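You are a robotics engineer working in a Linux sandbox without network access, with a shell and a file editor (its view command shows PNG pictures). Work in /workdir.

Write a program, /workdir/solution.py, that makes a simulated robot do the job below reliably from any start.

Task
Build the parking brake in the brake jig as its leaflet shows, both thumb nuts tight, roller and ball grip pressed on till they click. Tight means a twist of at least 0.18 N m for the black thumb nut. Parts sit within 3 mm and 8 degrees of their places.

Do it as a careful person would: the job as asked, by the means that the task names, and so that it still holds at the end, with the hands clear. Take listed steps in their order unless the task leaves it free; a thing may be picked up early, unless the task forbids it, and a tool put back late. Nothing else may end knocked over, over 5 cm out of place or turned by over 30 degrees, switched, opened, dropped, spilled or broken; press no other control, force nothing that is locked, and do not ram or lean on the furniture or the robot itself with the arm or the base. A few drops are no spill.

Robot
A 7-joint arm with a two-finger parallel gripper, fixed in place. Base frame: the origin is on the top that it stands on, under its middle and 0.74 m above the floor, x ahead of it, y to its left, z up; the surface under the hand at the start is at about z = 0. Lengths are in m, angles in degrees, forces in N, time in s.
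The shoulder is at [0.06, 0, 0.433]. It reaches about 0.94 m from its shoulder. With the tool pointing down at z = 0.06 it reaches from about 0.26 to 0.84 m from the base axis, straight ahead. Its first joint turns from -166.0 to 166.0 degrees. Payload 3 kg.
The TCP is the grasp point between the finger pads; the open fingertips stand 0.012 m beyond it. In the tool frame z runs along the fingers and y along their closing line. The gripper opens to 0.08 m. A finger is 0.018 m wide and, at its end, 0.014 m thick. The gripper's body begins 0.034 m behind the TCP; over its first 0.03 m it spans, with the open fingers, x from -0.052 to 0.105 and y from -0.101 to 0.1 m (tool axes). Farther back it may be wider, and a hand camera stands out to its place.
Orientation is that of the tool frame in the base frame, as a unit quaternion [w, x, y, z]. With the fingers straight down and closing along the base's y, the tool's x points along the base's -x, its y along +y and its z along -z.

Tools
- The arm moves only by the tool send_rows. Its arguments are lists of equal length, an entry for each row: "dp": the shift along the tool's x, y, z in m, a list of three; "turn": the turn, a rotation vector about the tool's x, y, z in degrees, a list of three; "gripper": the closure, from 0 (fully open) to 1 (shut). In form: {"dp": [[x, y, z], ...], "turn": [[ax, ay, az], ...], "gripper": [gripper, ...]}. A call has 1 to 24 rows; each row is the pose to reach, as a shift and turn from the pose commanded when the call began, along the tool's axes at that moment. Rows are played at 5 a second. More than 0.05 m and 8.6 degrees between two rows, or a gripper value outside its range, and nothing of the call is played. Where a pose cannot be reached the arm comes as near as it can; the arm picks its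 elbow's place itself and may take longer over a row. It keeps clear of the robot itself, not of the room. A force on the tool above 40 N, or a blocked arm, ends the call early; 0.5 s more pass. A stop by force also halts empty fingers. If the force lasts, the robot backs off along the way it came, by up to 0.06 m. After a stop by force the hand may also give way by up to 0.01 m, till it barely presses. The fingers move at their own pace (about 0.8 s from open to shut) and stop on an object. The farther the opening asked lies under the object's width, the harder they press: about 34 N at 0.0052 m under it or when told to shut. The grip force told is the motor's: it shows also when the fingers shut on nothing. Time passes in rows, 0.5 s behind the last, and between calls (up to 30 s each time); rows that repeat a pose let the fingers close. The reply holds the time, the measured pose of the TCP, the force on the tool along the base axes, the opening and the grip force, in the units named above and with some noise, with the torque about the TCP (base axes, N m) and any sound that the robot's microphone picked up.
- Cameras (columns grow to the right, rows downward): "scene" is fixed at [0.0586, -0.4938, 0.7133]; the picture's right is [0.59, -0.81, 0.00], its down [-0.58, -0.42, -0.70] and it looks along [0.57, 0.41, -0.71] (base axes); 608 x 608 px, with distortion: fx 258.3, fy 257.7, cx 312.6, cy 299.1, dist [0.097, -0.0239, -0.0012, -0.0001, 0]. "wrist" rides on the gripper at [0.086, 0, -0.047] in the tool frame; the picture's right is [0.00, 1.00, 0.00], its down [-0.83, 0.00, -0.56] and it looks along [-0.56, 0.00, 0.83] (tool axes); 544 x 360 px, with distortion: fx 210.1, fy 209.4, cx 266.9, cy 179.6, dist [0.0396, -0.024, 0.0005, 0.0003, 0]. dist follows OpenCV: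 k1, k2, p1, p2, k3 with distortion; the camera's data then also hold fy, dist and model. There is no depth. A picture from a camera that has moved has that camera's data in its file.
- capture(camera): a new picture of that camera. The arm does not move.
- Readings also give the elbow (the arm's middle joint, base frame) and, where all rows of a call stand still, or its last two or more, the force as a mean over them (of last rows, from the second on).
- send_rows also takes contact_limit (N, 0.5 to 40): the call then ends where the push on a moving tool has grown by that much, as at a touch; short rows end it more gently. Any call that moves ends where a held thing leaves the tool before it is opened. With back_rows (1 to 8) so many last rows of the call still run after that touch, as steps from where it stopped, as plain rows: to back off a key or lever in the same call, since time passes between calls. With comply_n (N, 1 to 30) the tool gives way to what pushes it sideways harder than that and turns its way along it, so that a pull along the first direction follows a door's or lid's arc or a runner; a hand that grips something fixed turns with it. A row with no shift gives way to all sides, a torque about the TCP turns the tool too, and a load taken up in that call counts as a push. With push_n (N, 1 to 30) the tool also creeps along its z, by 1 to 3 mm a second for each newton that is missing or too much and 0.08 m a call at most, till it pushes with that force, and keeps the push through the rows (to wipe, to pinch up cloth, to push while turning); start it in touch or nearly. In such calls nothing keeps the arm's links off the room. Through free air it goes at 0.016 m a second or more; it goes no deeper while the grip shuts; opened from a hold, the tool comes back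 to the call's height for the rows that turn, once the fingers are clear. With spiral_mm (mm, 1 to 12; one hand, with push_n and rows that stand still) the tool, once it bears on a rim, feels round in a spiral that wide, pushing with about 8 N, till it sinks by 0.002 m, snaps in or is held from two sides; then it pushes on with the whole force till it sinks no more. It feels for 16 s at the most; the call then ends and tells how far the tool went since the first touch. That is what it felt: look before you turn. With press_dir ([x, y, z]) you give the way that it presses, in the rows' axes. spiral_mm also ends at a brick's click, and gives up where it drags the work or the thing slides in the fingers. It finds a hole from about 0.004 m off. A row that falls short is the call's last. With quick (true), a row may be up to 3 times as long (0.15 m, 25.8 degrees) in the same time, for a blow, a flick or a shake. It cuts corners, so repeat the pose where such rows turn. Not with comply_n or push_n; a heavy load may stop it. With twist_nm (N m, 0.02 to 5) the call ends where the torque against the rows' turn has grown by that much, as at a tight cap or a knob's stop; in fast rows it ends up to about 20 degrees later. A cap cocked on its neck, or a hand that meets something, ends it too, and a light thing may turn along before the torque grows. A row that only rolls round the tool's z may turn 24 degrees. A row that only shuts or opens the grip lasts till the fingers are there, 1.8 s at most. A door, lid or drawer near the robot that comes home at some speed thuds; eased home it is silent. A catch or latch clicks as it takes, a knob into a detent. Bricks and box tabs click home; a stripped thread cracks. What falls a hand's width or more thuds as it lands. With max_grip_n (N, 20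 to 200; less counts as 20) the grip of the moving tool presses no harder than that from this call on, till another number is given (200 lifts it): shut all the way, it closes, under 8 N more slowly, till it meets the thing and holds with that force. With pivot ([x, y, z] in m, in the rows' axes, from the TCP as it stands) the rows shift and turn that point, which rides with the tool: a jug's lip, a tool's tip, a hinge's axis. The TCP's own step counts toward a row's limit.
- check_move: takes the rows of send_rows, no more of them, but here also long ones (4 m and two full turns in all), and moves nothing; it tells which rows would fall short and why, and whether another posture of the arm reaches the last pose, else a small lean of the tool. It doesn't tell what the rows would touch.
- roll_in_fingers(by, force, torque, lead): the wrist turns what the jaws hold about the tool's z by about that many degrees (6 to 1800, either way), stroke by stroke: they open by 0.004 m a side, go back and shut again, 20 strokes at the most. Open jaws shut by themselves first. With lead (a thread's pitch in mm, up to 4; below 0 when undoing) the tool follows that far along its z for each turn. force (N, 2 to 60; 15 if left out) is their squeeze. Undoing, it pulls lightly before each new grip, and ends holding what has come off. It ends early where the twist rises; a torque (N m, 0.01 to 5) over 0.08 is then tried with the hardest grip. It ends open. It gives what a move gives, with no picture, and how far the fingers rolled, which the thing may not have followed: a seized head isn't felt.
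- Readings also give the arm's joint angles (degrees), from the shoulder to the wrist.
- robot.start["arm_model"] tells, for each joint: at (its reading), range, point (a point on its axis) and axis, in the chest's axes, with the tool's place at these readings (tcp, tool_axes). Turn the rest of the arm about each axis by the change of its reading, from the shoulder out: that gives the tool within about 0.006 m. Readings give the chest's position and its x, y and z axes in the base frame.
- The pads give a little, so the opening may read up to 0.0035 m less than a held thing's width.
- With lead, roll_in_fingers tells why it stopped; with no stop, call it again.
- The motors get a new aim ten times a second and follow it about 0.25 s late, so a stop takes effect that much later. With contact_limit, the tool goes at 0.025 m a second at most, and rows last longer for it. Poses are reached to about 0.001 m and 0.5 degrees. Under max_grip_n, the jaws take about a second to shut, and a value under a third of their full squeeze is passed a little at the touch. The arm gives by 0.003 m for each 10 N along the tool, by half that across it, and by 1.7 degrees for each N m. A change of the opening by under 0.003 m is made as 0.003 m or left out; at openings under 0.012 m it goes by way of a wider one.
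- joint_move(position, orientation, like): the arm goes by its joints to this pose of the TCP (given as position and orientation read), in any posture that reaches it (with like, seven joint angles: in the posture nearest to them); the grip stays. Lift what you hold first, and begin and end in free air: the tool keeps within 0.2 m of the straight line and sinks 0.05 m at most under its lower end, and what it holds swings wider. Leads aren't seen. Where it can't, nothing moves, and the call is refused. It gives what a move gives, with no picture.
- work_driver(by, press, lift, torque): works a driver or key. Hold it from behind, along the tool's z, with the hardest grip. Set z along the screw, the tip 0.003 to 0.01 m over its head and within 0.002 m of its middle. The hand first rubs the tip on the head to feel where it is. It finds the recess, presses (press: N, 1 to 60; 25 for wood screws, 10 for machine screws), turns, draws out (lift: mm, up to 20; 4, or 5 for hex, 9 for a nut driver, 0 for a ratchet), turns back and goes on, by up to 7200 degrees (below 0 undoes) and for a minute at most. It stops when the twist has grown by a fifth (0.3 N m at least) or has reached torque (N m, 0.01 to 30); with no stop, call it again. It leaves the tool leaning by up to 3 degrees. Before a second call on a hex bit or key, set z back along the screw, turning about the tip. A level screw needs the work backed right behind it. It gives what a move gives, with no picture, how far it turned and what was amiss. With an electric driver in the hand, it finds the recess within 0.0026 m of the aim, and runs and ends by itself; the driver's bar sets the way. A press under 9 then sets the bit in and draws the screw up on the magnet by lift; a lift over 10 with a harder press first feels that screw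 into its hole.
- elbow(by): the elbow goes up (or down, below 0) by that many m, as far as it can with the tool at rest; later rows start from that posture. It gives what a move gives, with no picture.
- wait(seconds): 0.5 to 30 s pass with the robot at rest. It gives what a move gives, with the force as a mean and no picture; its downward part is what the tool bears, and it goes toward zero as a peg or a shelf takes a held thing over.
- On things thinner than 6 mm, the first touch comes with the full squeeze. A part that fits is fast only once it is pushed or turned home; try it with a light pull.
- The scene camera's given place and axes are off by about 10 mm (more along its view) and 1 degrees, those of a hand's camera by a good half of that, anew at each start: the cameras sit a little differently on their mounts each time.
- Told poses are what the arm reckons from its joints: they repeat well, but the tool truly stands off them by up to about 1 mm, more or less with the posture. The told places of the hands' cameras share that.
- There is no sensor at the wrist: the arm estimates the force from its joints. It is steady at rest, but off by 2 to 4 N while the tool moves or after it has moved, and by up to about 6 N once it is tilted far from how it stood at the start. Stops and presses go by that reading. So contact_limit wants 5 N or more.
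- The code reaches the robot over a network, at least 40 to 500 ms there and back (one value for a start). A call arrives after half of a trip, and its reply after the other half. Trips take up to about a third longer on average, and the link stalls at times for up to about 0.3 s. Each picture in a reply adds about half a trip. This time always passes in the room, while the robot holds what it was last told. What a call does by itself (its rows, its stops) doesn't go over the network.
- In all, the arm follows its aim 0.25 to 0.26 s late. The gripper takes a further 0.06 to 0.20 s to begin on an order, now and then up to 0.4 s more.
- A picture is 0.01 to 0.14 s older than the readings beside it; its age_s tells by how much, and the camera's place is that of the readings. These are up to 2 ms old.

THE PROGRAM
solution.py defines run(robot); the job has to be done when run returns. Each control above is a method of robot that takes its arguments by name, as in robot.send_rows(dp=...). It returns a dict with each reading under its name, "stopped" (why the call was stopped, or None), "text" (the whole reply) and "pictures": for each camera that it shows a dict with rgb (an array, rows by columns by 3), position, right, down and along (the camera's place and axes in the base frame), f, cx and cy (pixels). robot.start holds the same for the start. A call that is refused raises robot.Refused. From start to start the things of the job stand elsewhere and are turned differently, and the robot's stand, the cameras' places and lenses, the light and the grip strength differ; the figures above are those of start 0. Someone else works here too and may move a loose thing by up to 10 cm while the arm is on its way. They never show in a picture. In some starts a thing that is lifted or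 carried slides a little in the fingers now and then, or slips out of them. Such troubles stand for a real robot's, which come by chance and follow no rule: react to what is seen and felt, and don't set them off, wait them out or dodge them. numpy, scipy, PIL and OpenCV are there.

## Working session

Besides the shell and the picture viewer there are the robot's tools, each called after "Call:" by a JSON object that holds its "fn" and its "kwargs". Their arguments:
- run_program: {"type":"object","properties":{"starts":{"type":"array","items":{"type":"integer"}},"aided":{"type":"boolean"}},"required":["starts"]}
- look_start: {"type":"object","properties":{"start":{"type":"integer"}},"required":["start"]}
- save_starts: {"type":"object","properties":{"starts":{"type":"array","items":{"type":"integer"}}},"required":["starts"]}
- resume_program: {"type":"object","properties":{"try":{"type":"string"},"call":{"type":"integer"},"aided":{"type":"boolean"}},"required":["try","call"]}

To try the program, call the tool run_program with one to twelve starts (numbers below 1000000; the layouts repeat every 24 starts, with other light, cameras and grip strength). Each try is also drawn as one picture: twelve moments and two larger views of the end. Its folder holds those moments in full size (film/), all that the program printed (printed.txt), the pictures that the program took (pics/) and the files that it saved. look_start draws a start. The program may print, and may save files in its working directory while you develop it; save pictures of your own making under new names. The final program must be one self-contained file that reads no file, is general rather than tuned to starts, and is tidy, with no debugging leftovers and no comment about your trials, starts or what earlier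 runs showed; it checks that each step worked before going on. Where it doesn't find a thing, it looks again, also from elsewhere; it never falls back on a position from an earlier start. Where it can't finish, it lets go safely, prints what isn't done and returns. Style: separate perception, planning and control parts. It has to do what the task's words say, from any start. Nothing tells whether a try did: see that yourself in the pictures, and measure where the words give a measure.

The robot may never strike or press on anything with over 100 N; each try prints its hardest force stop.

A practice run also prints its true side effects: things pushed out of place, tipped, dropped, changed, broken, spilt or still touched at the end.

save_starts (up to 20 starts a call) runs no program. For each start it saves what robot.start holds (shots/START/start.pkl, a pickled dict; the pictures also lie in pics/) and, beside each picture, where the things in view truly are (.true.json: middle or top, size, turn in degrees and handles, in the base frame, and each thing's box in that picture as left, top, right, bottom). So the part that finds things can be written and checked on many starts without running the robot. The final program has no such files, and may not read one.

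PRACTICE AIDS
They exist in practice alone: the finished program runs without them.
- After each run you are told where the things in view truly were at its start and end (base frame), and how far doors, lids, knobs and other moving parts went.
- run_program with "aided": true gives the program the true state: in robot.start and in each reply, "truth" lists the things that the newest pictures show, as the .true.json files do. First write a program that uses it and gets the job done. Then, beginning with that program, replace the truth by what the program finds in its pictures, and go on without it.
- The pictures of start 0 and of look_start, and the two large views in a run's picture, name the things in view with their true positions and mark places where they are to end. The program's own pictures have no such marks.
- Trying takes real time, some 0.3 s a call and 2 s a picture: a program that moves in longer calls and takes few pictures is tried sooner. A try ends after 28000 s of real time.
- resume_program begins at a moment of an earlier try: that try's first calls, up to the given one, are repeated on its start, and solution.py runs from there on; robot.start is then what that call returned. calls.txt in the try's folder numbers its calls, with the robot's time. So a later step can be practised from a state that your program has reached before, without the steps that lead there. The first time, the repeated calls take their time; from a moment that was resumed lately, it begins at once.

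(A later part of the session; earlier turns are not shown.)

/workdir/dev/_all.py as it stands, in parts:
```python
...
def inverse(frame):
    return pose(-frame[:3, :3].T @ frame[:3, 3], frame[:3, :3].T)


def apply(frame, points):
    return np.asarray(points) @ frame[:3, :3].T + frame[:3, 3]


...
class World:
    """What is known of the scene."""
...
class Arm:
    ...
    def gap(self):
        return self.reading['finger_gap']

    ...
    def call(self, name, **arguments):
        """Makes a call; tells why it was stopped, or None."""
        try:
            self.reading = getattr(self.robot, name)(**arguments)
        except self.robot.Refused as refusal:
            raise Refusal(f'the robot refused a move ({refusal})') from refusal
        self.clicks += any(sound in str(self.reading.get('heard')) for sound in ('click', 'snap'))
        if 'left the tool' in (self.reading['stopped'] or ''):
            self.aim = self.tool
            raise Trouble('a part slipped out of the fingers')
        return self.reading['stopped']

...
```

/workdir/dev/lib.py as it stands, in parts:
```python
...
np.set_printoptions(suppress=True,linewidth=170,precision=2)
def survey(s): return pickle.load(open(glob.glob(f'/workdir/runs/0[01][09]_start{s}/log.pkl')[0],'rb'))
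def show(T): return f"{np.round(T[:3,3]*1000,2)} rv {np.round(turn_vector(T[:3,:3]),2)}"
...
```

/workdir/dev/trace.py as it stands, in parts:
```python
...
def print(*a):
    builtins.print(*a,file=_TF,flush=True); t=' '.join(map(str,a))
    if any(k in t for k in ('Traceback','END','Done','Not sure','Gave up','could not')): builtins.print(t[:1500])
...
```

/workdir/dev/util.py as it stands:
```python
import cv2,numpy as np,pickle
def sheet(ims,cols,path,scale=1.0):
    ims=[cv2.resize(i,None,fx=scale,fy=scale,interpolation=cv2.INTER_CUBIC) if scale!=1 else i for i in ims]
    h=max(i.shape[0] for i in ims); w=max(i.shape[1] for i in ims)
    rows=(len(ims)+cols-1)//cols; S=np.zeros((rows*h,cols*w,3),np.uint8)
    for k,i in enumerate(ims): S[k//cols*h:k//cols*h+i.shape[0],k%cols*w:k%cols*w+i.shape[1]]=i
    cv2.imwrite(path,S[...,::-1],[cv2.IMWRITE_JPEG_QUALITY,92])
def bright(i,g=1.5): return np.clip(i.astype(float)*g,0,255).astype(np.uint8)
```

Call:
{"fn": "run_program", "kwargs": {"starts": [249,250,251,252,255,256,257], "aided": true}}

```text
start 249: the program ran to its end; ended at 2291 s after 1037 calls; force stops 0; side effects: none; picture: runs/029_start249/film.png
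truly, at the start (base frame, m): studded brake mount middle [0.092, 0.51, 0.025], turned 18.0 degrees; flanged bronze bush middle [0.366, 0.477, 0.017], turned -107.0 degrees; white nylon collar middle [0.172, 0.064, 0.024], turned -82.0 degrees; flanged bronze bush middle [0.25, 0.259, 0.021], turned 74.0 degrees; white nylon collar middle [0.226, 0.072, 0.024], turned -82.0 degrees; long blue brake lever middle [0.46, 0.504, 0.017], turned -57.0 degrees; silver shoe arm middle [0.299, 0.358, 0.037], turned 108.0 degrees; orange toggle link middle [0.184, -0.036, 0.022], turned -82.0 degrees; grey brake cover middle [0.254, -0.026, 0.021], turned -82.0 degrees; black thumb nut middle [0.451, 0.265, 0.008], turned 51.0 degrees; black thumb nut middle [0.321, 0.233, 0.022], turned -178.0 degrees; red ball grip middle [0.313, 0.099, 0.025], turned -76.0 degrees; fluted shoe roller middle [0.123, 0.312, 0.011], turned 15.0 degrees; first brake kitting board middle [0.304, 0.534, 0.012], turned -93.0 degrees
truly, at the end (base frame, m): studded brake mount middle [0.307, 0.259, 0.039], turned -90.0 degrees; white nylon collar middle [0.172, 0.064, 0.024], turned -82.0 degrees; white nylon collar middle [0.294, 0.253, 0.028], turned -115.0 degrees; long blue brake lever middle [0.311, 0.312, 0.037], turned 50.0 degrees; silver shoe arm middle [0.255, 0.225, 0.048], turned -170.0 degrees; orange toggle link middle [0.261, 0.245, 0.039], turned -118.0 degrees; grey brake cover middle [0.254, -0.025, 0.021], turned -82.0 degrees; black thumb nut middle [0.451, 0.265, 0.008], turned 51.0 degrees; black thumb nut middle [0.162, 0.361, 0.008], turned -159.0 degrees; red ball grip middle [0.313, 0.099, 0.025], turned -76.0 degrees; fluted shoe roller middle [0.123, 0.312,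 0.011], turned 15.0 degrees; first brake kitting board middle [0.304, 0.534, 0.012], turned -93.0 degrees
Gave up: too many tries failed. Not done: collar, collar, cover, thumb nut, thumb nut, roller, ball grip.
END 1037 t 2290.6
END cpu 614 MB 415

start 250: the program ran to its end; ended at 2157 s after 1078 calls; force stops 0; side effects: none; picture: runs/029_start250/film.png
truly, at the start (base frame, m): studded brake mount middle [0.44, 0.321, 0.031], turned -36.0 degrees; flanged bronze bush middle [0.398, -0.023, 0.021], turned 102.0 degrees; white nylon collar middle [0.185, -0.08, 0.024], turned -129.0 degrees; flanged bronze bush middle [0.445, -0.174, 0.007], turned -48.0 degrees; white nylon collar middle [0.227, -0.115, 0.024], turned -129.0 degrees; long blue brake lever middle [0.523, 0.12, 0.022], turned -42.0 degrees; silver shoe arm middle [0.381, 0.112, 0.027], turned -49.0 degrees; orange toggle link middle [0.12, -0.157, 0.022], turned -129.0 degrees; grey brake cover middle [0.175, -0.201, 0.021], turned -129.0 degrees; black thumb nut middle [0.287, 0.075, 0.008], turned -59.0 degrees; black thumb nut middle [0.348, -0.007, 0.022], turned -113.0 degrees; red ball grip middle [0.189, -0.343, 0.015], turned -61.0 degrees; fluted shoe roller middle [0.501, -0.165, 0.011], turned -67.0 degrees; brake leaflet middle [0.636, -0.281, 0.133], turned -141.0 degrees; second brake kitting board middle [0.209, -0.19, 0.012], turned -129.0 degrees
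truly, at the end (base frame, m): studded brake mount middle [0.368, -0.07, 0.039], turned -131.0 degrees; flanged bronze bush middle [0.336, -0.08, 0.029], turned 12.0 degrees; white nylon collar middle [0.185, -0.08, 0.024], turned -129.0 degrees; flanged bronze bush middle [0.373, -0.038, 0.029], turned -5.0 degrees; long blue brake lever middle [0.405, -0.04, 0.041], turned -5.0 degrees; silver shoe arm middle [0.308, -0.06, 0.048], turned 144.0 degrees; orange toggle link middle [0.324, -0.046, 0.038], turned -152.0 degrees; grey brake cover middle [0.175, -0.201, 0.021], turned -129.0 degrees; black thumb nut middle [0.287, 0.075, 0.008], turned -59.0 degrees; black thumb nut middle [0.506, 0.207, 0.018], turned -101.0 degrees; red ball grip middle [0.189, -0.343, 0.015], turned -61.0 degrees; fluted shoe roller middle [0.501, -0.165, 0.011], turned -67.0 degrees; brake leaflet middle [0.636, -0.281, 0.133], turned -141.0 degrees; second brake kitting board middle [0.209, -0.19, 0.012], turned -129.0 degrees
Gave up: too many tries failed. Not done: collar, collar, cover, thumb nut, thumb nut, roller, ball grip.
END 1078 t 2156.9
END cpu 469 MB 429

start 251: the program ran to its end; ended at 4444 s after 1875 calls; force stops 0; side effects: none; picture: runs/029_start251/film.png
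truly, at the start (base frame, m): studded brake mount middle [0.446, 0.342, 0.025], turned 155.0 degrees; flanged bronze bush middle [0.487, 0.169, 0.021], turned 144.0 degrees; white nylon collar middle [0.575, 0.107, 0.024], turned 0.0 degrees; flanged bronze bush middle [0.377, 0.165, 0.021], turned -80.0 degrees; white nylon collar middle [0.575, 0.162, 0.024], turned 0.0 degrees; long blue brake lever middle [0.211, 0.38, 0.012], turned 120.0 degrees; silver shoe arm middle [0.344, 0.08, 0.033], turned 106.0 degrees; orange toggle link middle [0.675, 0.105, 0.022], turned 0.0 degrees; grey brake cover middle [0.675, 0.175, 0.021], turned 0.0 degrees; black thumb nut middle [0.763, 0.174, 0.008], turned 2.0 degrees; black thumb nut middle [0.671, 0.291, 0.018], turned 119.0 degrees; red ball grip middle [0.62, 0.366, 0.017], turned -167.0 degrees; fluted shoe roller middle [0.451, 0.233, 0.025], turned 12.0 degrees; brake leaflet middle [0.42, 0.574, 0.133], turned 0.0 degrees; first brake kitting board middle [0.195, 0.195, 0.012], turned 0.0 degrees
truly, at the end (base frame, m): studded brake mount middle [0.441, 0.207, 0.039], turned 0.0 degrees; long blue brake lever middle [0.387, 0.211, 0.037], turned 141.0 degrees; silver shoe arm middle [0.474, 0.156, 0.048], turned -81.0 degrees; orange toggle link middle [0.455, 0.161, 0.039], turned 152.0 degrees; grey brake cover middle [0.44, 0.181, 0.049], turned -1.0 degrees; black thumb nut middle [0.468, 0.189, 0.06], turned 69.0 degrees; black thumb nut middle [0.412, 0.19, 0.06], turned -67.0 degrees; red ball grip middle [0.339, 0.25, 0.054], turned 171.0 degrees; fluted shoe roller middle [0.48, 0.119, 0.058], turned -83.0 degrees; brake leaflet middle [0.42, 0.574, 0.133], turned 0.0 degrees; first brake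 kitting board middle [0.195, 0.195, 0.012], turned 0.0 degrees
Done: the brake is built.
END 1875 t 4443.8
END cpu 289 MB 613

start 252: the program ran to its end; ended at 2371 s after 1178 calls; force stops 0; side effects: none; picture: runs/029_start252/film.png
truly, at the start (base frame, m): studded brake mount middle [0.243, 0.443, 0.025], turned 3.0 degrees; flanged bronze bush middle [0.309, 0.325, 0.007], turned -176.0 degrees; white nylon collar middle [0.558, 0.202, 0.024], turned -4.0 degrees; flanged bronze bush middle [0.318, 0.444, 0.007], turned 19.0 degrees; white nylon collar middle [0.562, 0.256, 0.024], turned -4.0 degrees; long blue brake lever middle [0.05, 0.312, 0.021], turned -51.0 degrees; silver shoe arm middle [0.44, 0.229, 0.037], turned -90.0 degrees; orange toggle link middle [0.658, 0.193, 0.022], turned -4.0 degrees; grey brake cover middle [0.662, 0.263, 0.021], turned -4.0 degrees; black thumb nut middle [0.768, 0.221, 0.008], turned 71.0 degrees; black thumb nut middle [0.347, 0.401, 0.008], turned 70.0 degrees; red ball grip middle [0.581, 0.477, 0.015], turned -157.0 degrees; fluted shoe roller middle [0.41, 0.122, 0.011], turned 17.0 degrees
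truly, at the end (base frame, m): studded brake mount middle [0.44, 0.308, 0.039], turned 1.0 degrees; flanged bronze bush middle [0.468, 0.29, 0.029], turned 55.0 degrees; white nylon collar middle [0.44, 0.256, 0.023], turned 3.0 degrees; flanged bronze bush middle [0.412, 0.289, 0.029], turned -114.0 degrees; white nylon collar middle [0.562, 0.256, 0.024], turned -4.0 degrees; long blue brake lever middle [0.386, 0.311, 0.037], turned 140.0 degrees; silver shoe arm middle [0.475, 0.256, 0.048], turned -80.0 degrees; orange toggle link middle [0.456, 0.238, 0.036], turned -147.0 degrees; grey brake cover middle [0.662, 0.263, 0.021], turned -4.0 degrees; black thumb nut middle [0.768, 0.221, 0.008], turned 71.0 degrees; black thumb nut middle [0.347, 0.401, 0.008], turned 70.0 degrees; red ball grip middle [0.581, 0.477, 0.015], turned -157.0 degrees; fluted shoe roller middle [0.41, 0.122, 0.011], turned 17.0 degrees
Gave up: too many tries failed. Not done: collar, collar, cover, thumb nut, thumb nut, roller, ball grip.
END 1178 t 2370.8
END cpu 502 MB 410

start 255: the program ran to its end; ended at 4103 s after 1921 calls; force stops 0; side effects: none; picture: runs/029_start255/film.png
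truly, at the start (base frame, m): studded brake mount middle [0.339, 0.436, 0.035], turned -72.0 degrees; flanged bronze bush middle [0.306, 0.341, 0.021], turned 71.0 degrees; white nylon collar middle [0.164, 0.113, 0.024], turned -89.0 degrees; flanged bronze bush middle [0.178, 0.608, 0.011], turned -10.0 degrees; white nylon collar middle [0.219, 0.114, 0.024], turned -89.0 degrees; long blue brake lever middle [0.469, 0.443, 0.012], turned -57.0 degrees; silver shoe arm middle [0.254, 0.628, 0.023], turned 11.0 degrees; orange toggle link middle [0.164, 0.013, 0.022], turned -89.0 degrees; grey brake cover middle [0.234, 0.014, 0.021], turned -89.0 degrees; black thumb nut middle [0.385, 0.175, 0.008], turned -132.0 degrees; black thumb nut middle [0.349, 0.29, 0.022], turned 84.0 degrees; red ball grip middle [0.252, 0.194, 0.029], turned -69.0 degrees; fluted shoe roller middle [0.223, 0.347, 0.025], turned -63.0 degrees; brake leaflet middle [0.638, 0.293, 0.133], turned -93.0 degrees; first brake kitting board middle [0.295, 0.505, 0.012], turned -90.0 degrees; second brake kitting board middle [0.253, 0.044, 0.012], turned -89.0 degrees
truly, at the end (base frame, m): studded brake mount middle [0.308, 0.26, 0.039], turned -92.0 degrees; long blue brake lever middle [0.313, 0.315, 0.037], turned 50.0 degrees; silver shoe arm middle [0.256, 0.227, 0.048], turned -169.0 degrees; orange toggle link middle [0.262, 0.247, 0.039], turned -119.0 degrees; grey brake cover middle [0.282, 0.262, 0.049], turned -92.0 degrees; black thumb nut middle [0.291, 0.289, 0.06], turned 113.0 degrees; black thumb nut middle [0.289, 0.233, 0.06], turned 23.0 degrees; red ball grip middle [0.353, 0.362, 0.054], turned 52.0 degrees; fluted shoe roller middle [0.219, 0.22, 0.058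], turned -127.0 degrees; brake leaflet middle [0.638, 0.293, 0.133], turned -93.0 degrees; first brake kitting board middle [0.295, 0.505, 0.012], turned -90.0 degrees; second brake kitting board middle [0.253, 0.043, 0.012], turned -89.0 degrees
Done: the brake is built.
END 1921 t 4103.0
END cpu 355 MB 600

start 256: the program ran to its end; ended at 2436 s after 1195 calls; force stops 1, the hardest at 40 N; side effects: none; picture: runs/029_start256/film.png
truly, at the start (base frame, m): studded brake mount middle [0.422, 0.288, 0.025], turned 3.0 degrees; flanged bronze bush middle [0.274, 0.226, 0.021], turned -141.0 degrees; white nylon collar middle [0.186, 0.023, 0.024], turned -90.0 degrees; flanged bronze bush middle [0.107, 0.428, 0.017], turned 74.0 degrees; white nylon collar middle [0.241, 0.023, 0.024], turned -90.0 degrees; long blue brake lever middle [0.149, 0.366, 0.022], turned -174.0 degrees; silver shoe arm middle [0.315, 0.426, 0.037], turned 76.0 degrees; orange toggle link middle [0.185, -0.077, 0.022], turned -90.0 degrees; grey brake cover middle [0.255, -0.077, 0.021], turned -90.0 degrees; black thumb nut middle [0.319, -0.009, 0.018], turned -46.0 degrees; black thumb nut middle [0.377, -0.086, 0.018], turned 25.0 degrees; red ball grip middle [0.33, 0.123, 0.029], turned -133.0 degrees; fluted shoe roller middle [0.355, -0.192, 0.011], turned -109.0 degrees; first brake kitting board middle [0.225, 0.395, 0.012], turned -77.0 degrees
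truly, at the end (base frame, m): studded brake mount middle [0.308, 0.16, 0.039], turned -92.0 degrees; white nylon collar middle [0.186, 0.023, 0.024], turned -90.0 degrees; white nylon collar middle [0.476, 0.335, 0.009], turned -1.0 degrees; long blue brake lever middle [0.313, 0.215, 0.037], turned 50.0 degrees; silver shoe arm middle [0.255, 0.127, 0.048], turned -169.0 degrees; orange toggle link middle [0.262, 0.146, 0.039], turned 60.0 degrees; grey brake cover middle [0.255, -0.077, 0.021], turned -90.0 degrees; black thumb nut middle [0.319, -0.009, 0.018], turned -46.0 degrees; black thumb nut middle [0.377, -0.086, 0.018], turned 25.0 degrees; red ball grip middle [0.382, 0.31, 0.015], turned -59.0 degrees; fluted shoe roller middle [0.355, -0.192, 0.011], turned -109.0 degrees; first brake kitting board middle [0.225, 0.395, 0.012], turned -77.0 degrees
Gave up: too many tries failed. Not done: collar, collar, cover, thumb nut, thumb nut, roller, ball grip.
END 1195 t 2435.8
END cpu 510 MB 451

start 257: the program ran to its end; ended at 3367 s after 1753 calls; force stops 0; side effects: none; picture: runs/029_start257/film.png
truly, at the start (base frame, m): studded brake mount middle [0.427, 0.298, 0.025], turned -3.0 degrees; flanged bronze bush middle [0.617, 0.222, 0.011], turned 79.0 degrees; white nylon collar middle [0.21, -0.09, 0.024], turned -134.0 degrees; flanged bronze bush middle [0.358, 0.168, 0.007], turned 115.0 degrees; white nylon collar middle [0.249, -0.128, 0.024], turned -134.0 degrees; long blue brake lever middle [0.687, 0.139, 0.021], turned 103.0 degrees; silver shoe arm middle [0.486, -0.072, 0.032], turned 147.0 degrees; orange toggle link middle [0.138, -0.16, 0.022], turned -134.0 degrees; grey brake cover middle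 [0.188, -0.209, 0.021], turned -134.0 degrees; black thumb nut middle [0.342, -0.013, 0.022], turned -67.0 degrees; black thumb nut middle [0.39, -0.124, 0.022], turned -3.0 degrees; red ball grip middle [0.226, -0.264, 0.025], turned 163.0 degrees; fluted shoe roller middle [0.295, 0.121, 0.011], turned -36.0 degrees; first brake kitting board middle [0.552, 0.139, 0.012], turned -139.0 degrees
truly, at the end (base frame, m): studded brake mount middle [0.402, -0.034, 0.039], turned -137.0 degrees; long blue brake lever middle [0.444, 0.002, 0.037], turned 5.0 degrees; silver shoe arm middle [0.341, -0.02, 0.048], turned 146.0 degrees; orange toggle link middle [0.36, -0.01, 0.039], turned 15.0 degrees; grey brake cover middle [0.384, -0.014, 0.049], turned -137.0 degrees; black thumb nut middle [0.41, -0.001, 0.06], turned -89.0 degrees; black thumb nut middle [0.369, -0.04, 0.06], turned -27.0 degrees; red ball grip middle [0.506, 0.007, 0.054], turned -29.0 degrees; fluted shoe roller middle [0.31, 0.001, 0.058], turned 34.0 degrees; first brake kitting board middle [0.552, 0.139, 0.012], turned -139.0 degrees
Done: the brake is built.
END 1753 t 3367.1
END cpu 299 MB 660
```

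```bash
cd /workdir; for s in 249 250 252 256; do echo "=== $s"; awk '/DROP collar/{f=1} f' runs/029_start$s/trace.txt | grep -v "view off" | cut -c1-150 | head -32; done
```

```text
=== 249
#881 DROP collar at [ 15.  13. 111.]
Trying again: a part slipped out of the fingers.
#883 t1640 cpu195 recover 
  #885 t1643 cpu195 find_again collar
    saw collar score 0.59/0.17 [27. 10. 28.] err[-0.26 -0.42  0.55] tilt 0/0
#906 t1690 cpu205 build_in collar
    saw collar score 0.43/0.10 [27. 10. 28.] err[-0.41 -0.59  0.22] tilt 0/0
  #915 t1706 cpu207 take collar collar
    NO GRIP
Trying again: the hand has no room to take the collar.
#915 t1706 cpu238 recover 
#916 t1737 cpu238 build_in collar
    saw collar score 0.48/0.13 [27.  9. 28.] err[-0.64 -0.6   0.26] tilt 0/0
  #925 t1752 cpu241 take collar collar
    NO GRIP
Trying again: the hand has no room to take the collar.
#925 t1752 cpu272 recover 
#926 t1783 cpu272 build_in collar
    saw collar score 0.46/0.12 [27. 10. 28.] err[-0.36 -0.56  0.24] tilt 0/0
  #935 t1798 cpu274 take collar collar
    NO GRIP
Trying again: the hand has no room to take the collar.
#935 t1798 cpu305 recover 
#936 t1829 cpu305 build_in collar
    saw collar score 0.46/0.12 [27.  9. 28.] err[-0.51 -0.79  0.22] tilt 0/0
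  #945 t1844 cpu308 take collar collar
    NO GRIP
Trying again: the hand has no room to take the collar.
#945 t1844 cpu338 recover 
#946 t1875 cpu338 build_in collar
    saw collar score 0.46/0.11 [27.  9. 28.] err[-0.51 -0.65  0.25] tilt 0/0
  #955 t1890 cpu340 take collar collar
=== 250
#776 DROP collar at [ 97.  48. 111.]
Trying again: a part slipped out of the fingers.
#778 t1434 cpu227 recover 
  #780 t1438 cpu227 find_again collar
    saw collar score 0.19/0.07 [45. -8. 41.] err[141.39  14.51  17.  ] tilt 36/0
#813 t1494 cpu250 build_in collar
    saw collar score 0.21/0.08 [48. -8. 40.] err[139.24  12.77  15.93] tilt 29/0
  #822 t1511 cpu252 take collar collar
    grip PINCH lean 21 ways 1 1 w 19.4 cost 4.8 q[ -82.   30.   38.  168.  -32.    3. -150.]
    sight [ 0.54 -2.96 -0.02] err[139.74   9.81  15.91] tilt 29/0
Trying again: the grip on the collar missed.
#831 t1550 cpu273 recover 
#833 t1553 cpu273 build_in collar
    saw collar score 0.22/0.08 [53. -9. 40.] err[135.61  10.23  16.  ] tilt 0/0
  #843 t1569 cpu276 take collar collar
    grip lean 20 ways 1 2 w 17.8 cost 4.3 q[-39.  16.  16. 160.  16.  23.  16.]
    sight [0.21 0.41 0.  ] err[135.82  10.64  16.  ] tilt 0/0
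Trying again: the grip on the collar missed.
#853 t1595 cpu279 recover 
#855 t1598 cpu279 build_in collar
    saw collar score 0.21/0.07 [53. -6. 39.] err[137.64   8.19  14.55] tilt 0/0
  #864 t1610 cpu281 take collar collar
    grip PINCH lean 12 ways 1 1 w 19.0 cost 4.7 q[ -59.   21.   26.  168.  -27.    2. -183.]
    sight [ 2.01  1.51 -0.  ] err[139.65   9.7   14.54] tilt 0/0
    #870 send_rows {'contact_limit': 7} p[324.4 -72.9  51.6] F[ 0.6 -0.2  1.4] M[ 0.04 -0.08 -0.09] gap24.0 turn: [360.0, -70.0] / stopped in row 10: 
Trying again: the grip on the collar missed.
#874 t1656 cpu311 recover 
#876 t1660 cpu311 build_in collar
    saw collar score 0.22/0.07 [52. -7. 38.] err[137.83   8.62  14.16] tilt 0/0
  #886 t1676 cpu313 take collar collar
    grip PINCH lean 19 ways 1 1 w 19.6 cost 4.9 q[-46.  18.  26. 160.  18.  18. -23.]
    sight [-1.28 -0.04 -0.01] err[136.55   8.58  14.15] tilt 0/0
=== 252
#705 DROP collar at [ 19.  -4. 106.]
Trying again: a part slipped out of the fingers.
#707 t1261 cpu158 recover 
  #709 t1264 cpu158 find_again collar
    saw collar score 0.40/0.16 [34.  1. 37.] err[ 4.47 -0.9   5.75] tilt 20/90
#736 t1325 cpu179 build_in collar
    saw collar score 0.43/0.13 [33.  2. 35.] err[3.49 0.84 3.53] tilt 81/90
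  #746 t1344 cpu181 take collar collar
    NO GRIP
Trying again: the hand has no room to take the collar.
#746 t1344 cpu200 recover 
#747 t1366 cpu200 build_in collar
    saw collar score 0.42/0.12 [31.  2. 32.] err[1.49 0.39 1.14] tilt 83/90
  #757 t1386 cpu202 take collar collar
    NO GRIP
Trying again: the hand has no room to take the collar.
#757 t1386 cpu221 recover 
#758 t1407 cpu221 build_in collar
    saw collar score 0.31/0.11 [33.  1. 35.] err[ 4.16 -0.69  4.33] tilt 23/90
  #768 t1425 cpu223 take collar collar
    grip PINCH lean 18 ways 1 1 w 18.0 cost 5.5 q[  48.   25.  -11.  141.  -18.   28. -175.]
    sight [ 0.7  -0.07  0.02] err[ 4.85 -0.76  4.36] tilt 23/90
Trying again: the grip on the collar missed.
#778 t1462 cpu240 recover 
#780 t1465 cpu240 build_in collar
    saw collar score 0.31/0.10 [33. -0. 37.] err[4.78 1.03 6.08] tilt 26/90
  #790 t1482 cpu242 take collar collar
    grip PINCH lean 21 ways 1 1 w 18.5 cost 5.0 q[ 50.  36. -11. 119. -13.  42.   8.]
    sight [ 0.35 -0.77 -0.01] err[5.12 0.25 6.07] tilt 26/90
Trying again: the grip on the collar missed.
#800 t1524 cpu260 recover 
#802 t1527 cpu260 build_in collar
=== 256
#910 DROP collar at [ 51.  39. 125.]
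Trying again: a part slipped out of the fingers.
#912 t1727 cpu255 recover 
  #914 t1730 cpu255 find_again collar
    saw collar score 0.28/0.10 [ 50. -11.  37.] err[ 87.29 105.71  13.43] tilt 17/0
#954 t1802 cpu278 build_in collar
    saw collar score 0.26/0.10 [ 50. -10.  39.] err[ 88.27 105.59  15.7 ] tilt 0/0
  #964 t1820 cpu280 take collar collar
    grip PINCH lean 24 ways 1 1 w 18.0 cost 4.2 q[   2.   16.   22.  166.   24.   21. -173.]
    sight [ 0.2   0.24 -0.01] err[ 88.47 105.83  15.69] tilt 0/0
Trying again: the grip on the collar missed.
#973 t1858 cpu301 recover 
#975 t1862 cpu301 build_in collar
    saw collar score 0.20/0.06 [51. -7. 39.] err[ 90.65 105.27  15.5 ] tilt 26/0
  #984 t1877 cpu303 take collar collar
    grip PINCH lean 15 ways 1 1 w 18.3 cost 4.2 q[-23.  23.  26. 170. -46.   0.  55.]
    sight [-1.    1.81  0.  ] err[ 89.64 107.07  15.51] tilt 26/0
Trying again: the grip on the collar missed.
#994 t1919 cpu323 recover 
#996 t1925 cpu323 build_in collar
    saw collar score 0.22/0.07 [ 44. -11.  42.] err[ 86.56 111.79  17.94] tilt 43/0
  #1005 t1938 cpu325 take collar collar
    grip PINCH lean 41 ways 1 2 w 20.7 cost 6.7 q[-15.  21.  28. 159.  31.  37.  18.]
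Trying again: the collar has moved.
#1009 t1963 cpu341 recover 
#1011 t1967 cpu341 build_in collar
    saw collar score 0.29/0.09 [ 50. -11.  36.] err[ 86.59 106.44  12.51] tilt 37/0
  #1020 t1979 cpu343 take collar collar
    grip PINCH lean 35 ways 2 1 w 18.3 cost 5.9 q[-29.  26.  43. 158.  22.  27. -37.]
    sight [-0.92  0.88  0.01] err[ 85.68 107.32  12.52] tilt 37/0
    #1028 send_rows {'contact_limit': 7} p[273.4 122.8  53.8] F[-2.2 -1.   2. ] M[-0.14 -0.18 -0.05] gap23.9 turn: [190.0, -230.0] / stopped in row 7:
Trying again: the fingers met something beside the collar.
```

```bash
cd /workdir; for s in 249 250 251 252 255 256 257; do echo "=== $s"; grep "DROP\|Trying again" runs/029_start$s/trace.txt | sed 's/Trying again: //; s/a part slipped out of the fingers/slip/' | tr '\n' ' ' | sed 's/#/\n#/g' | cut -c1-330; echo; done
```

```text
=== 249

#171 DROP bush at [-294. -297.   77.] slip. 
#219 DROP thumb nut at [ -82. -122.   78.] slip. slip. 
#265 DROP shoe arm at [-121.  -67.   76.] slip. slip. 
#389 DROP mount at [-5. 27. 71.] slip. 
#518 DROP bush at [-146.   83.  107.] slip. 
#606 DROP lever at [-73.  56.  93.] slip. 
#765 DROP link at [325.   7. 137.] slip. 
#881 DROP collar at [ 15.  13. 111.] slip. the hand has no room to take the collar. the hand has no room to take the collar. the hand has no room to take the collar. the hand has no room to take the collar. the hand has no room to take the collar. the hand has no room to take the collar. the hand has no room to take the collar. 

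=== 250

#170 DROP bush at [-184. -322.   73.] slip. 
#216 DROP thumb nut at [-275.  -71.  104.] slip. 
#262 DROP shoe arm at [-275. -122.  114.] slip. slip. 
#400 DROP bush at [ 15. 142. 101.] slip. 
#522 DROP lever at [-140.   16.   83.] slip. 
#686 DROP link at [-227. -153.   91.] slip. 
#776 DROP collar at [ 97.  48. 111.] slip. the grip on the collar missed. the grip on the collar missed. the grip on the collar missed. the grip on the collar missed. the grip on the collar missed. the collar has moved. the grip on the collar missed. the grip on the collar missed. the grip on the collar missed. the grip on the c

=== 251

#182 DROP bush at [  86. -201.   74.] slip. slip. 
#282 DROP roller at [126. -76. 104.] slip. slip. slip. 
#521 DROP bush at [ 147. -227.   62.] slip. 
#665 DROP lever at [-159.  179.  101.] slip. 
#754 DROP shoe arm at [ 166. -154.   81.] slip. 
#841 DROP link at [247. -67.  92.] slip. 
#958 DROP collar at [ 62.   0. 113.] slip. 
#1134 DROP cover at [253. -10. 118.] slip. 
#1223 DROP thumb nut at [ 139. -169.   64.] slip. slip. slip. 
#1746 DROP ball grip at [129. -33. 212.] slip. 

=== 252

#174 DROP shoe arm at [  63. -326.   91.] slip. 
#225 DROP mount at [-142.  163.   91.] slip. 
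#315 DROP bush at [-93. 153.  78.] slip. 
#401 DROP bush at [-97.  46.  77.] slip. 
#488 DROP lever at [-136.  -51.  135.] slip. 
#616 DROP link at [174. -60. 100.] slip. 
#705 DROP collar at [ 19.  -4. 106.] slip. the hand has no room to take the collar. the hand has no room to take the collar. the grip on the collar missed. the grip on the collar missed. the grip on the collar missed. slip. the collar has moved. slip. slip. the collar has moved. the collar has moved. the grip on the collar misse

=== 255

#162 DROP ball grip at [ 26. -41.  88.] slip. 
#275 DROP roller at [-101. -277.  107.] slip. 
#324 DROP thumb nut at [-70.  46.  93.] slip. 
#438 DROP mount at [-32.  65.  90.] slip. 
#580 DROP bush at [-341. -294.   66.] slip. 
#663 DROP bush at [-355. -164.   48.] slip. 
#751 DROP lever at [-64.  57. 105.] slip. 
#973 DROP link at [281. -79.  89.] slip. 
#1093 DROP collar at [137.  26.  99.] slip. 
#1210 DROP collar at [-192. -102.   89.] slip. the grip on the cover missed. 
#1323 DROP cover at [131.  58. 108.] slip. 
#1439 DROP thumb nut at [ 85. 101.  85.] slip. 

=== 256

#200 DROP ball grip at [-193.   54.  110.] slip. 
#246 DROP bush at [-231.  -46.   94.] slip. 
#294 DROP mount at [-93. 141. 111.] slip. 
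#448 DROP bush at [-225. -113.  100.] slip. 
#533 DROP lever at [-136.  -57.   85.] slip. 
#674 DROP shoe arm at [-123.   50.  120.] slip. 
#826 DROP link at [152.  28. 114.] slip. 
#910 DROP collar at [ 51.  39. 125.] slip. the grip on the collar missed. the grip on the collar missed. the collar has moved. the fingers met something beside the collar. the collar has moved. the grip on the collar missed. the grip on the collar missed. the grip on the collar missed. the collar has moved. the collar has moved.

=== 257

#180 DROP thumb nut at [-120. -234.   73.] slip. 
#228 DROP thumb nut at [-109.  -67.  102.] slip. 
#274 DROP shoe arm at [-369. -242.   68.] slip. 
#322 DROP mount at [-124.    4.  100.] slip. 
#409 DROP bush at [ -98. -126.   86.] slip. 
#522 DROP bush at [-312. -128.   71.] slip. 
#616 DROP lever at [-237.   50.  142.] slip. 
#751 DROP link at [-264. -267.   76.] slip. 
#838 DROP collar at [146.  16.  98.] slip. 
#920 DROP collar at [ 62.  17. 105.] slip. slip. 
#1054 DROP cover at [324.  -2.  92.] slip. slip. slip. 
#1559 DROP roller at [ 29. -69. 122.] slip. 
#1647 DROP ball grip at [173.  82.  85.] slip. 
```

```bash
cd /workdir/dev; cat > t55.py <<'E'
from lib import *
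import re
for d in sorted(glob.glob('/workdir/runs/02[2-9]_start*')):
    try: G=pickle.load(open(d+'/log.pkl','rb'))
    except Exception: continue
    if 'calls' not in G or not G['states']: continue
    st=G['states'][max(G['states'])]; J=inverse(st['poses'][0]); C=G['calls']; out=[]
    for i,c in enumerate(C):
        if 'left the tool' in (c['r'].get('stopped') or ''):
            k=max(j for j in range(i) if C[j]['name']=='send_rows' and C[j]['a']['gripper'][-1]==1 and C[j-1]['r'].get('finger_gap',1)>C[j]['r']['finger_gap']+.002) 
            v=[m for m in G['views'] if m['n']<=c['n']][-1]; nm=[t for t in v['tags'] if t.split()[0] in('take','put_on','inspect','sight')]; h=v['state']['held']
            name=World.PART_NAMES[h] if h is not None else (nm[0] if nm else '?')
            out.append(f"{name[:12]}:{c['r']['time']-C[k]['r']['time']:.0f}s,{np.linalg.norm(np.subtract(c['r']['position'],C[k]['r']['position']))*1e3:.0f}mm@{(apply(J,c['r']['position'])*1e3).round().astype(int)}")
    print(d[-12:],' '.join(out))
E
OMP_NUM_THREADS=1 python3 t55.py
```

```text
022_start101 bush:12s,451mm@[ 388 -324   72] bush:12s,58mm@[ 390 -330   54] shoe arm:12s,357mm@[-257   58  104] cover:10s,282mm@[20 -2 97]
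022_start102 take mount m:4s,54mm@[-150 -187   83]
022_start103 bush:9s,57mm@[-160 -221   72]
022_start104 
022_start105 
022_start107 
/022_start99 thumb nut:8s,161mm@[-13  57  92] thumb nut:11s,252mm@[  58 -130  112] take ball gr:2s,31mm@[  61 -241   55]
023_start111 
023_start113 take thumb n:3s,55mm@[93 78 85] bush:7s,130mm@[-141 -130  109] take link li:2s,33mm@[-163 -233   47] cover:12s,339mm@[ -7  98 134] take roller :3s,46mm@[-221 -269   80]
023_start115 ?:47s,472mm@[135 -26 198]
023_start119 take mount m:2s,31mm@[-379   31   68]
023_start127 
023_start129 shoe arm:12s,361mm@[-225 -319   69] ball grip:7s,182mm@[-190 -101   86]
023_start130 collar:17s,363mm@[-209  -92   78] take thumb n:1s,19mm@[-399 -331   35] take thumb n:2s,35mm@[ -27 -134   51]
025_start127 
026_start109 
026_start110 thumb nut:2s,23mm@[ -8   6 100] roller:3s,0mm@[350 -27  75]
026_start120 thumb nut:7s,152mm@[-69 -59  79] mount:8s,302mm@[32 36 72]
026_start121 
026_start122 
026_start124 
026_start125 link:11s,312mm@[212  82 215]
027_start112 
027_start114 
027_start116 
027_start117 take cover c:1s,20mm@[252 -32  53]
027_start118 
027_start139 
027_start151 
028_start240 
028_start241 thumb nut:7s,109mm@[355  61 115]
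028_start243 
028_start244 
028_start246 thumb nut:7s,97mm@[322 -16  72] take thumb n:2s,25mm@[  51 -271   39]
028_start247 shoe arm:7s,110mm@[-378 -209   88] take link li:5s,56mm@[ -99 -270   67] thumb nut:10s,239mm@[146 139 158] thumb nut:3s,40mm@[-340 -254   31]
028_start248 
029_start249 take shoe ar:2s,21mm@[-86  12  49] take mount m:2s,26mm@[-247 -186   55]
029_start250 mount:6s,116mm@[-288 -106  106]
029_start251 bush:9s,306mm@[  12 -318   71] bush:9s,154mm@[ 43 -69  89] bush:10s,271mm@[ 64 -60  94] thumb nut:9s,177mm@[182  19  84] roller:11s,63mm@[  75 -247   79]
029_start252 take collar :67s,12mm@[36 -5 54] take collar :1s,10mm@[38 -3 59] take collar :3s,21mm@[48 -5 68]
029_start255 
029_start256 
029_start257 collar:15s,567mm@[-239 -328   28] thumb nut:7s,188mm@[-109  -86  130] thumb nut:7s,109mm@[-194 -158   58]
```

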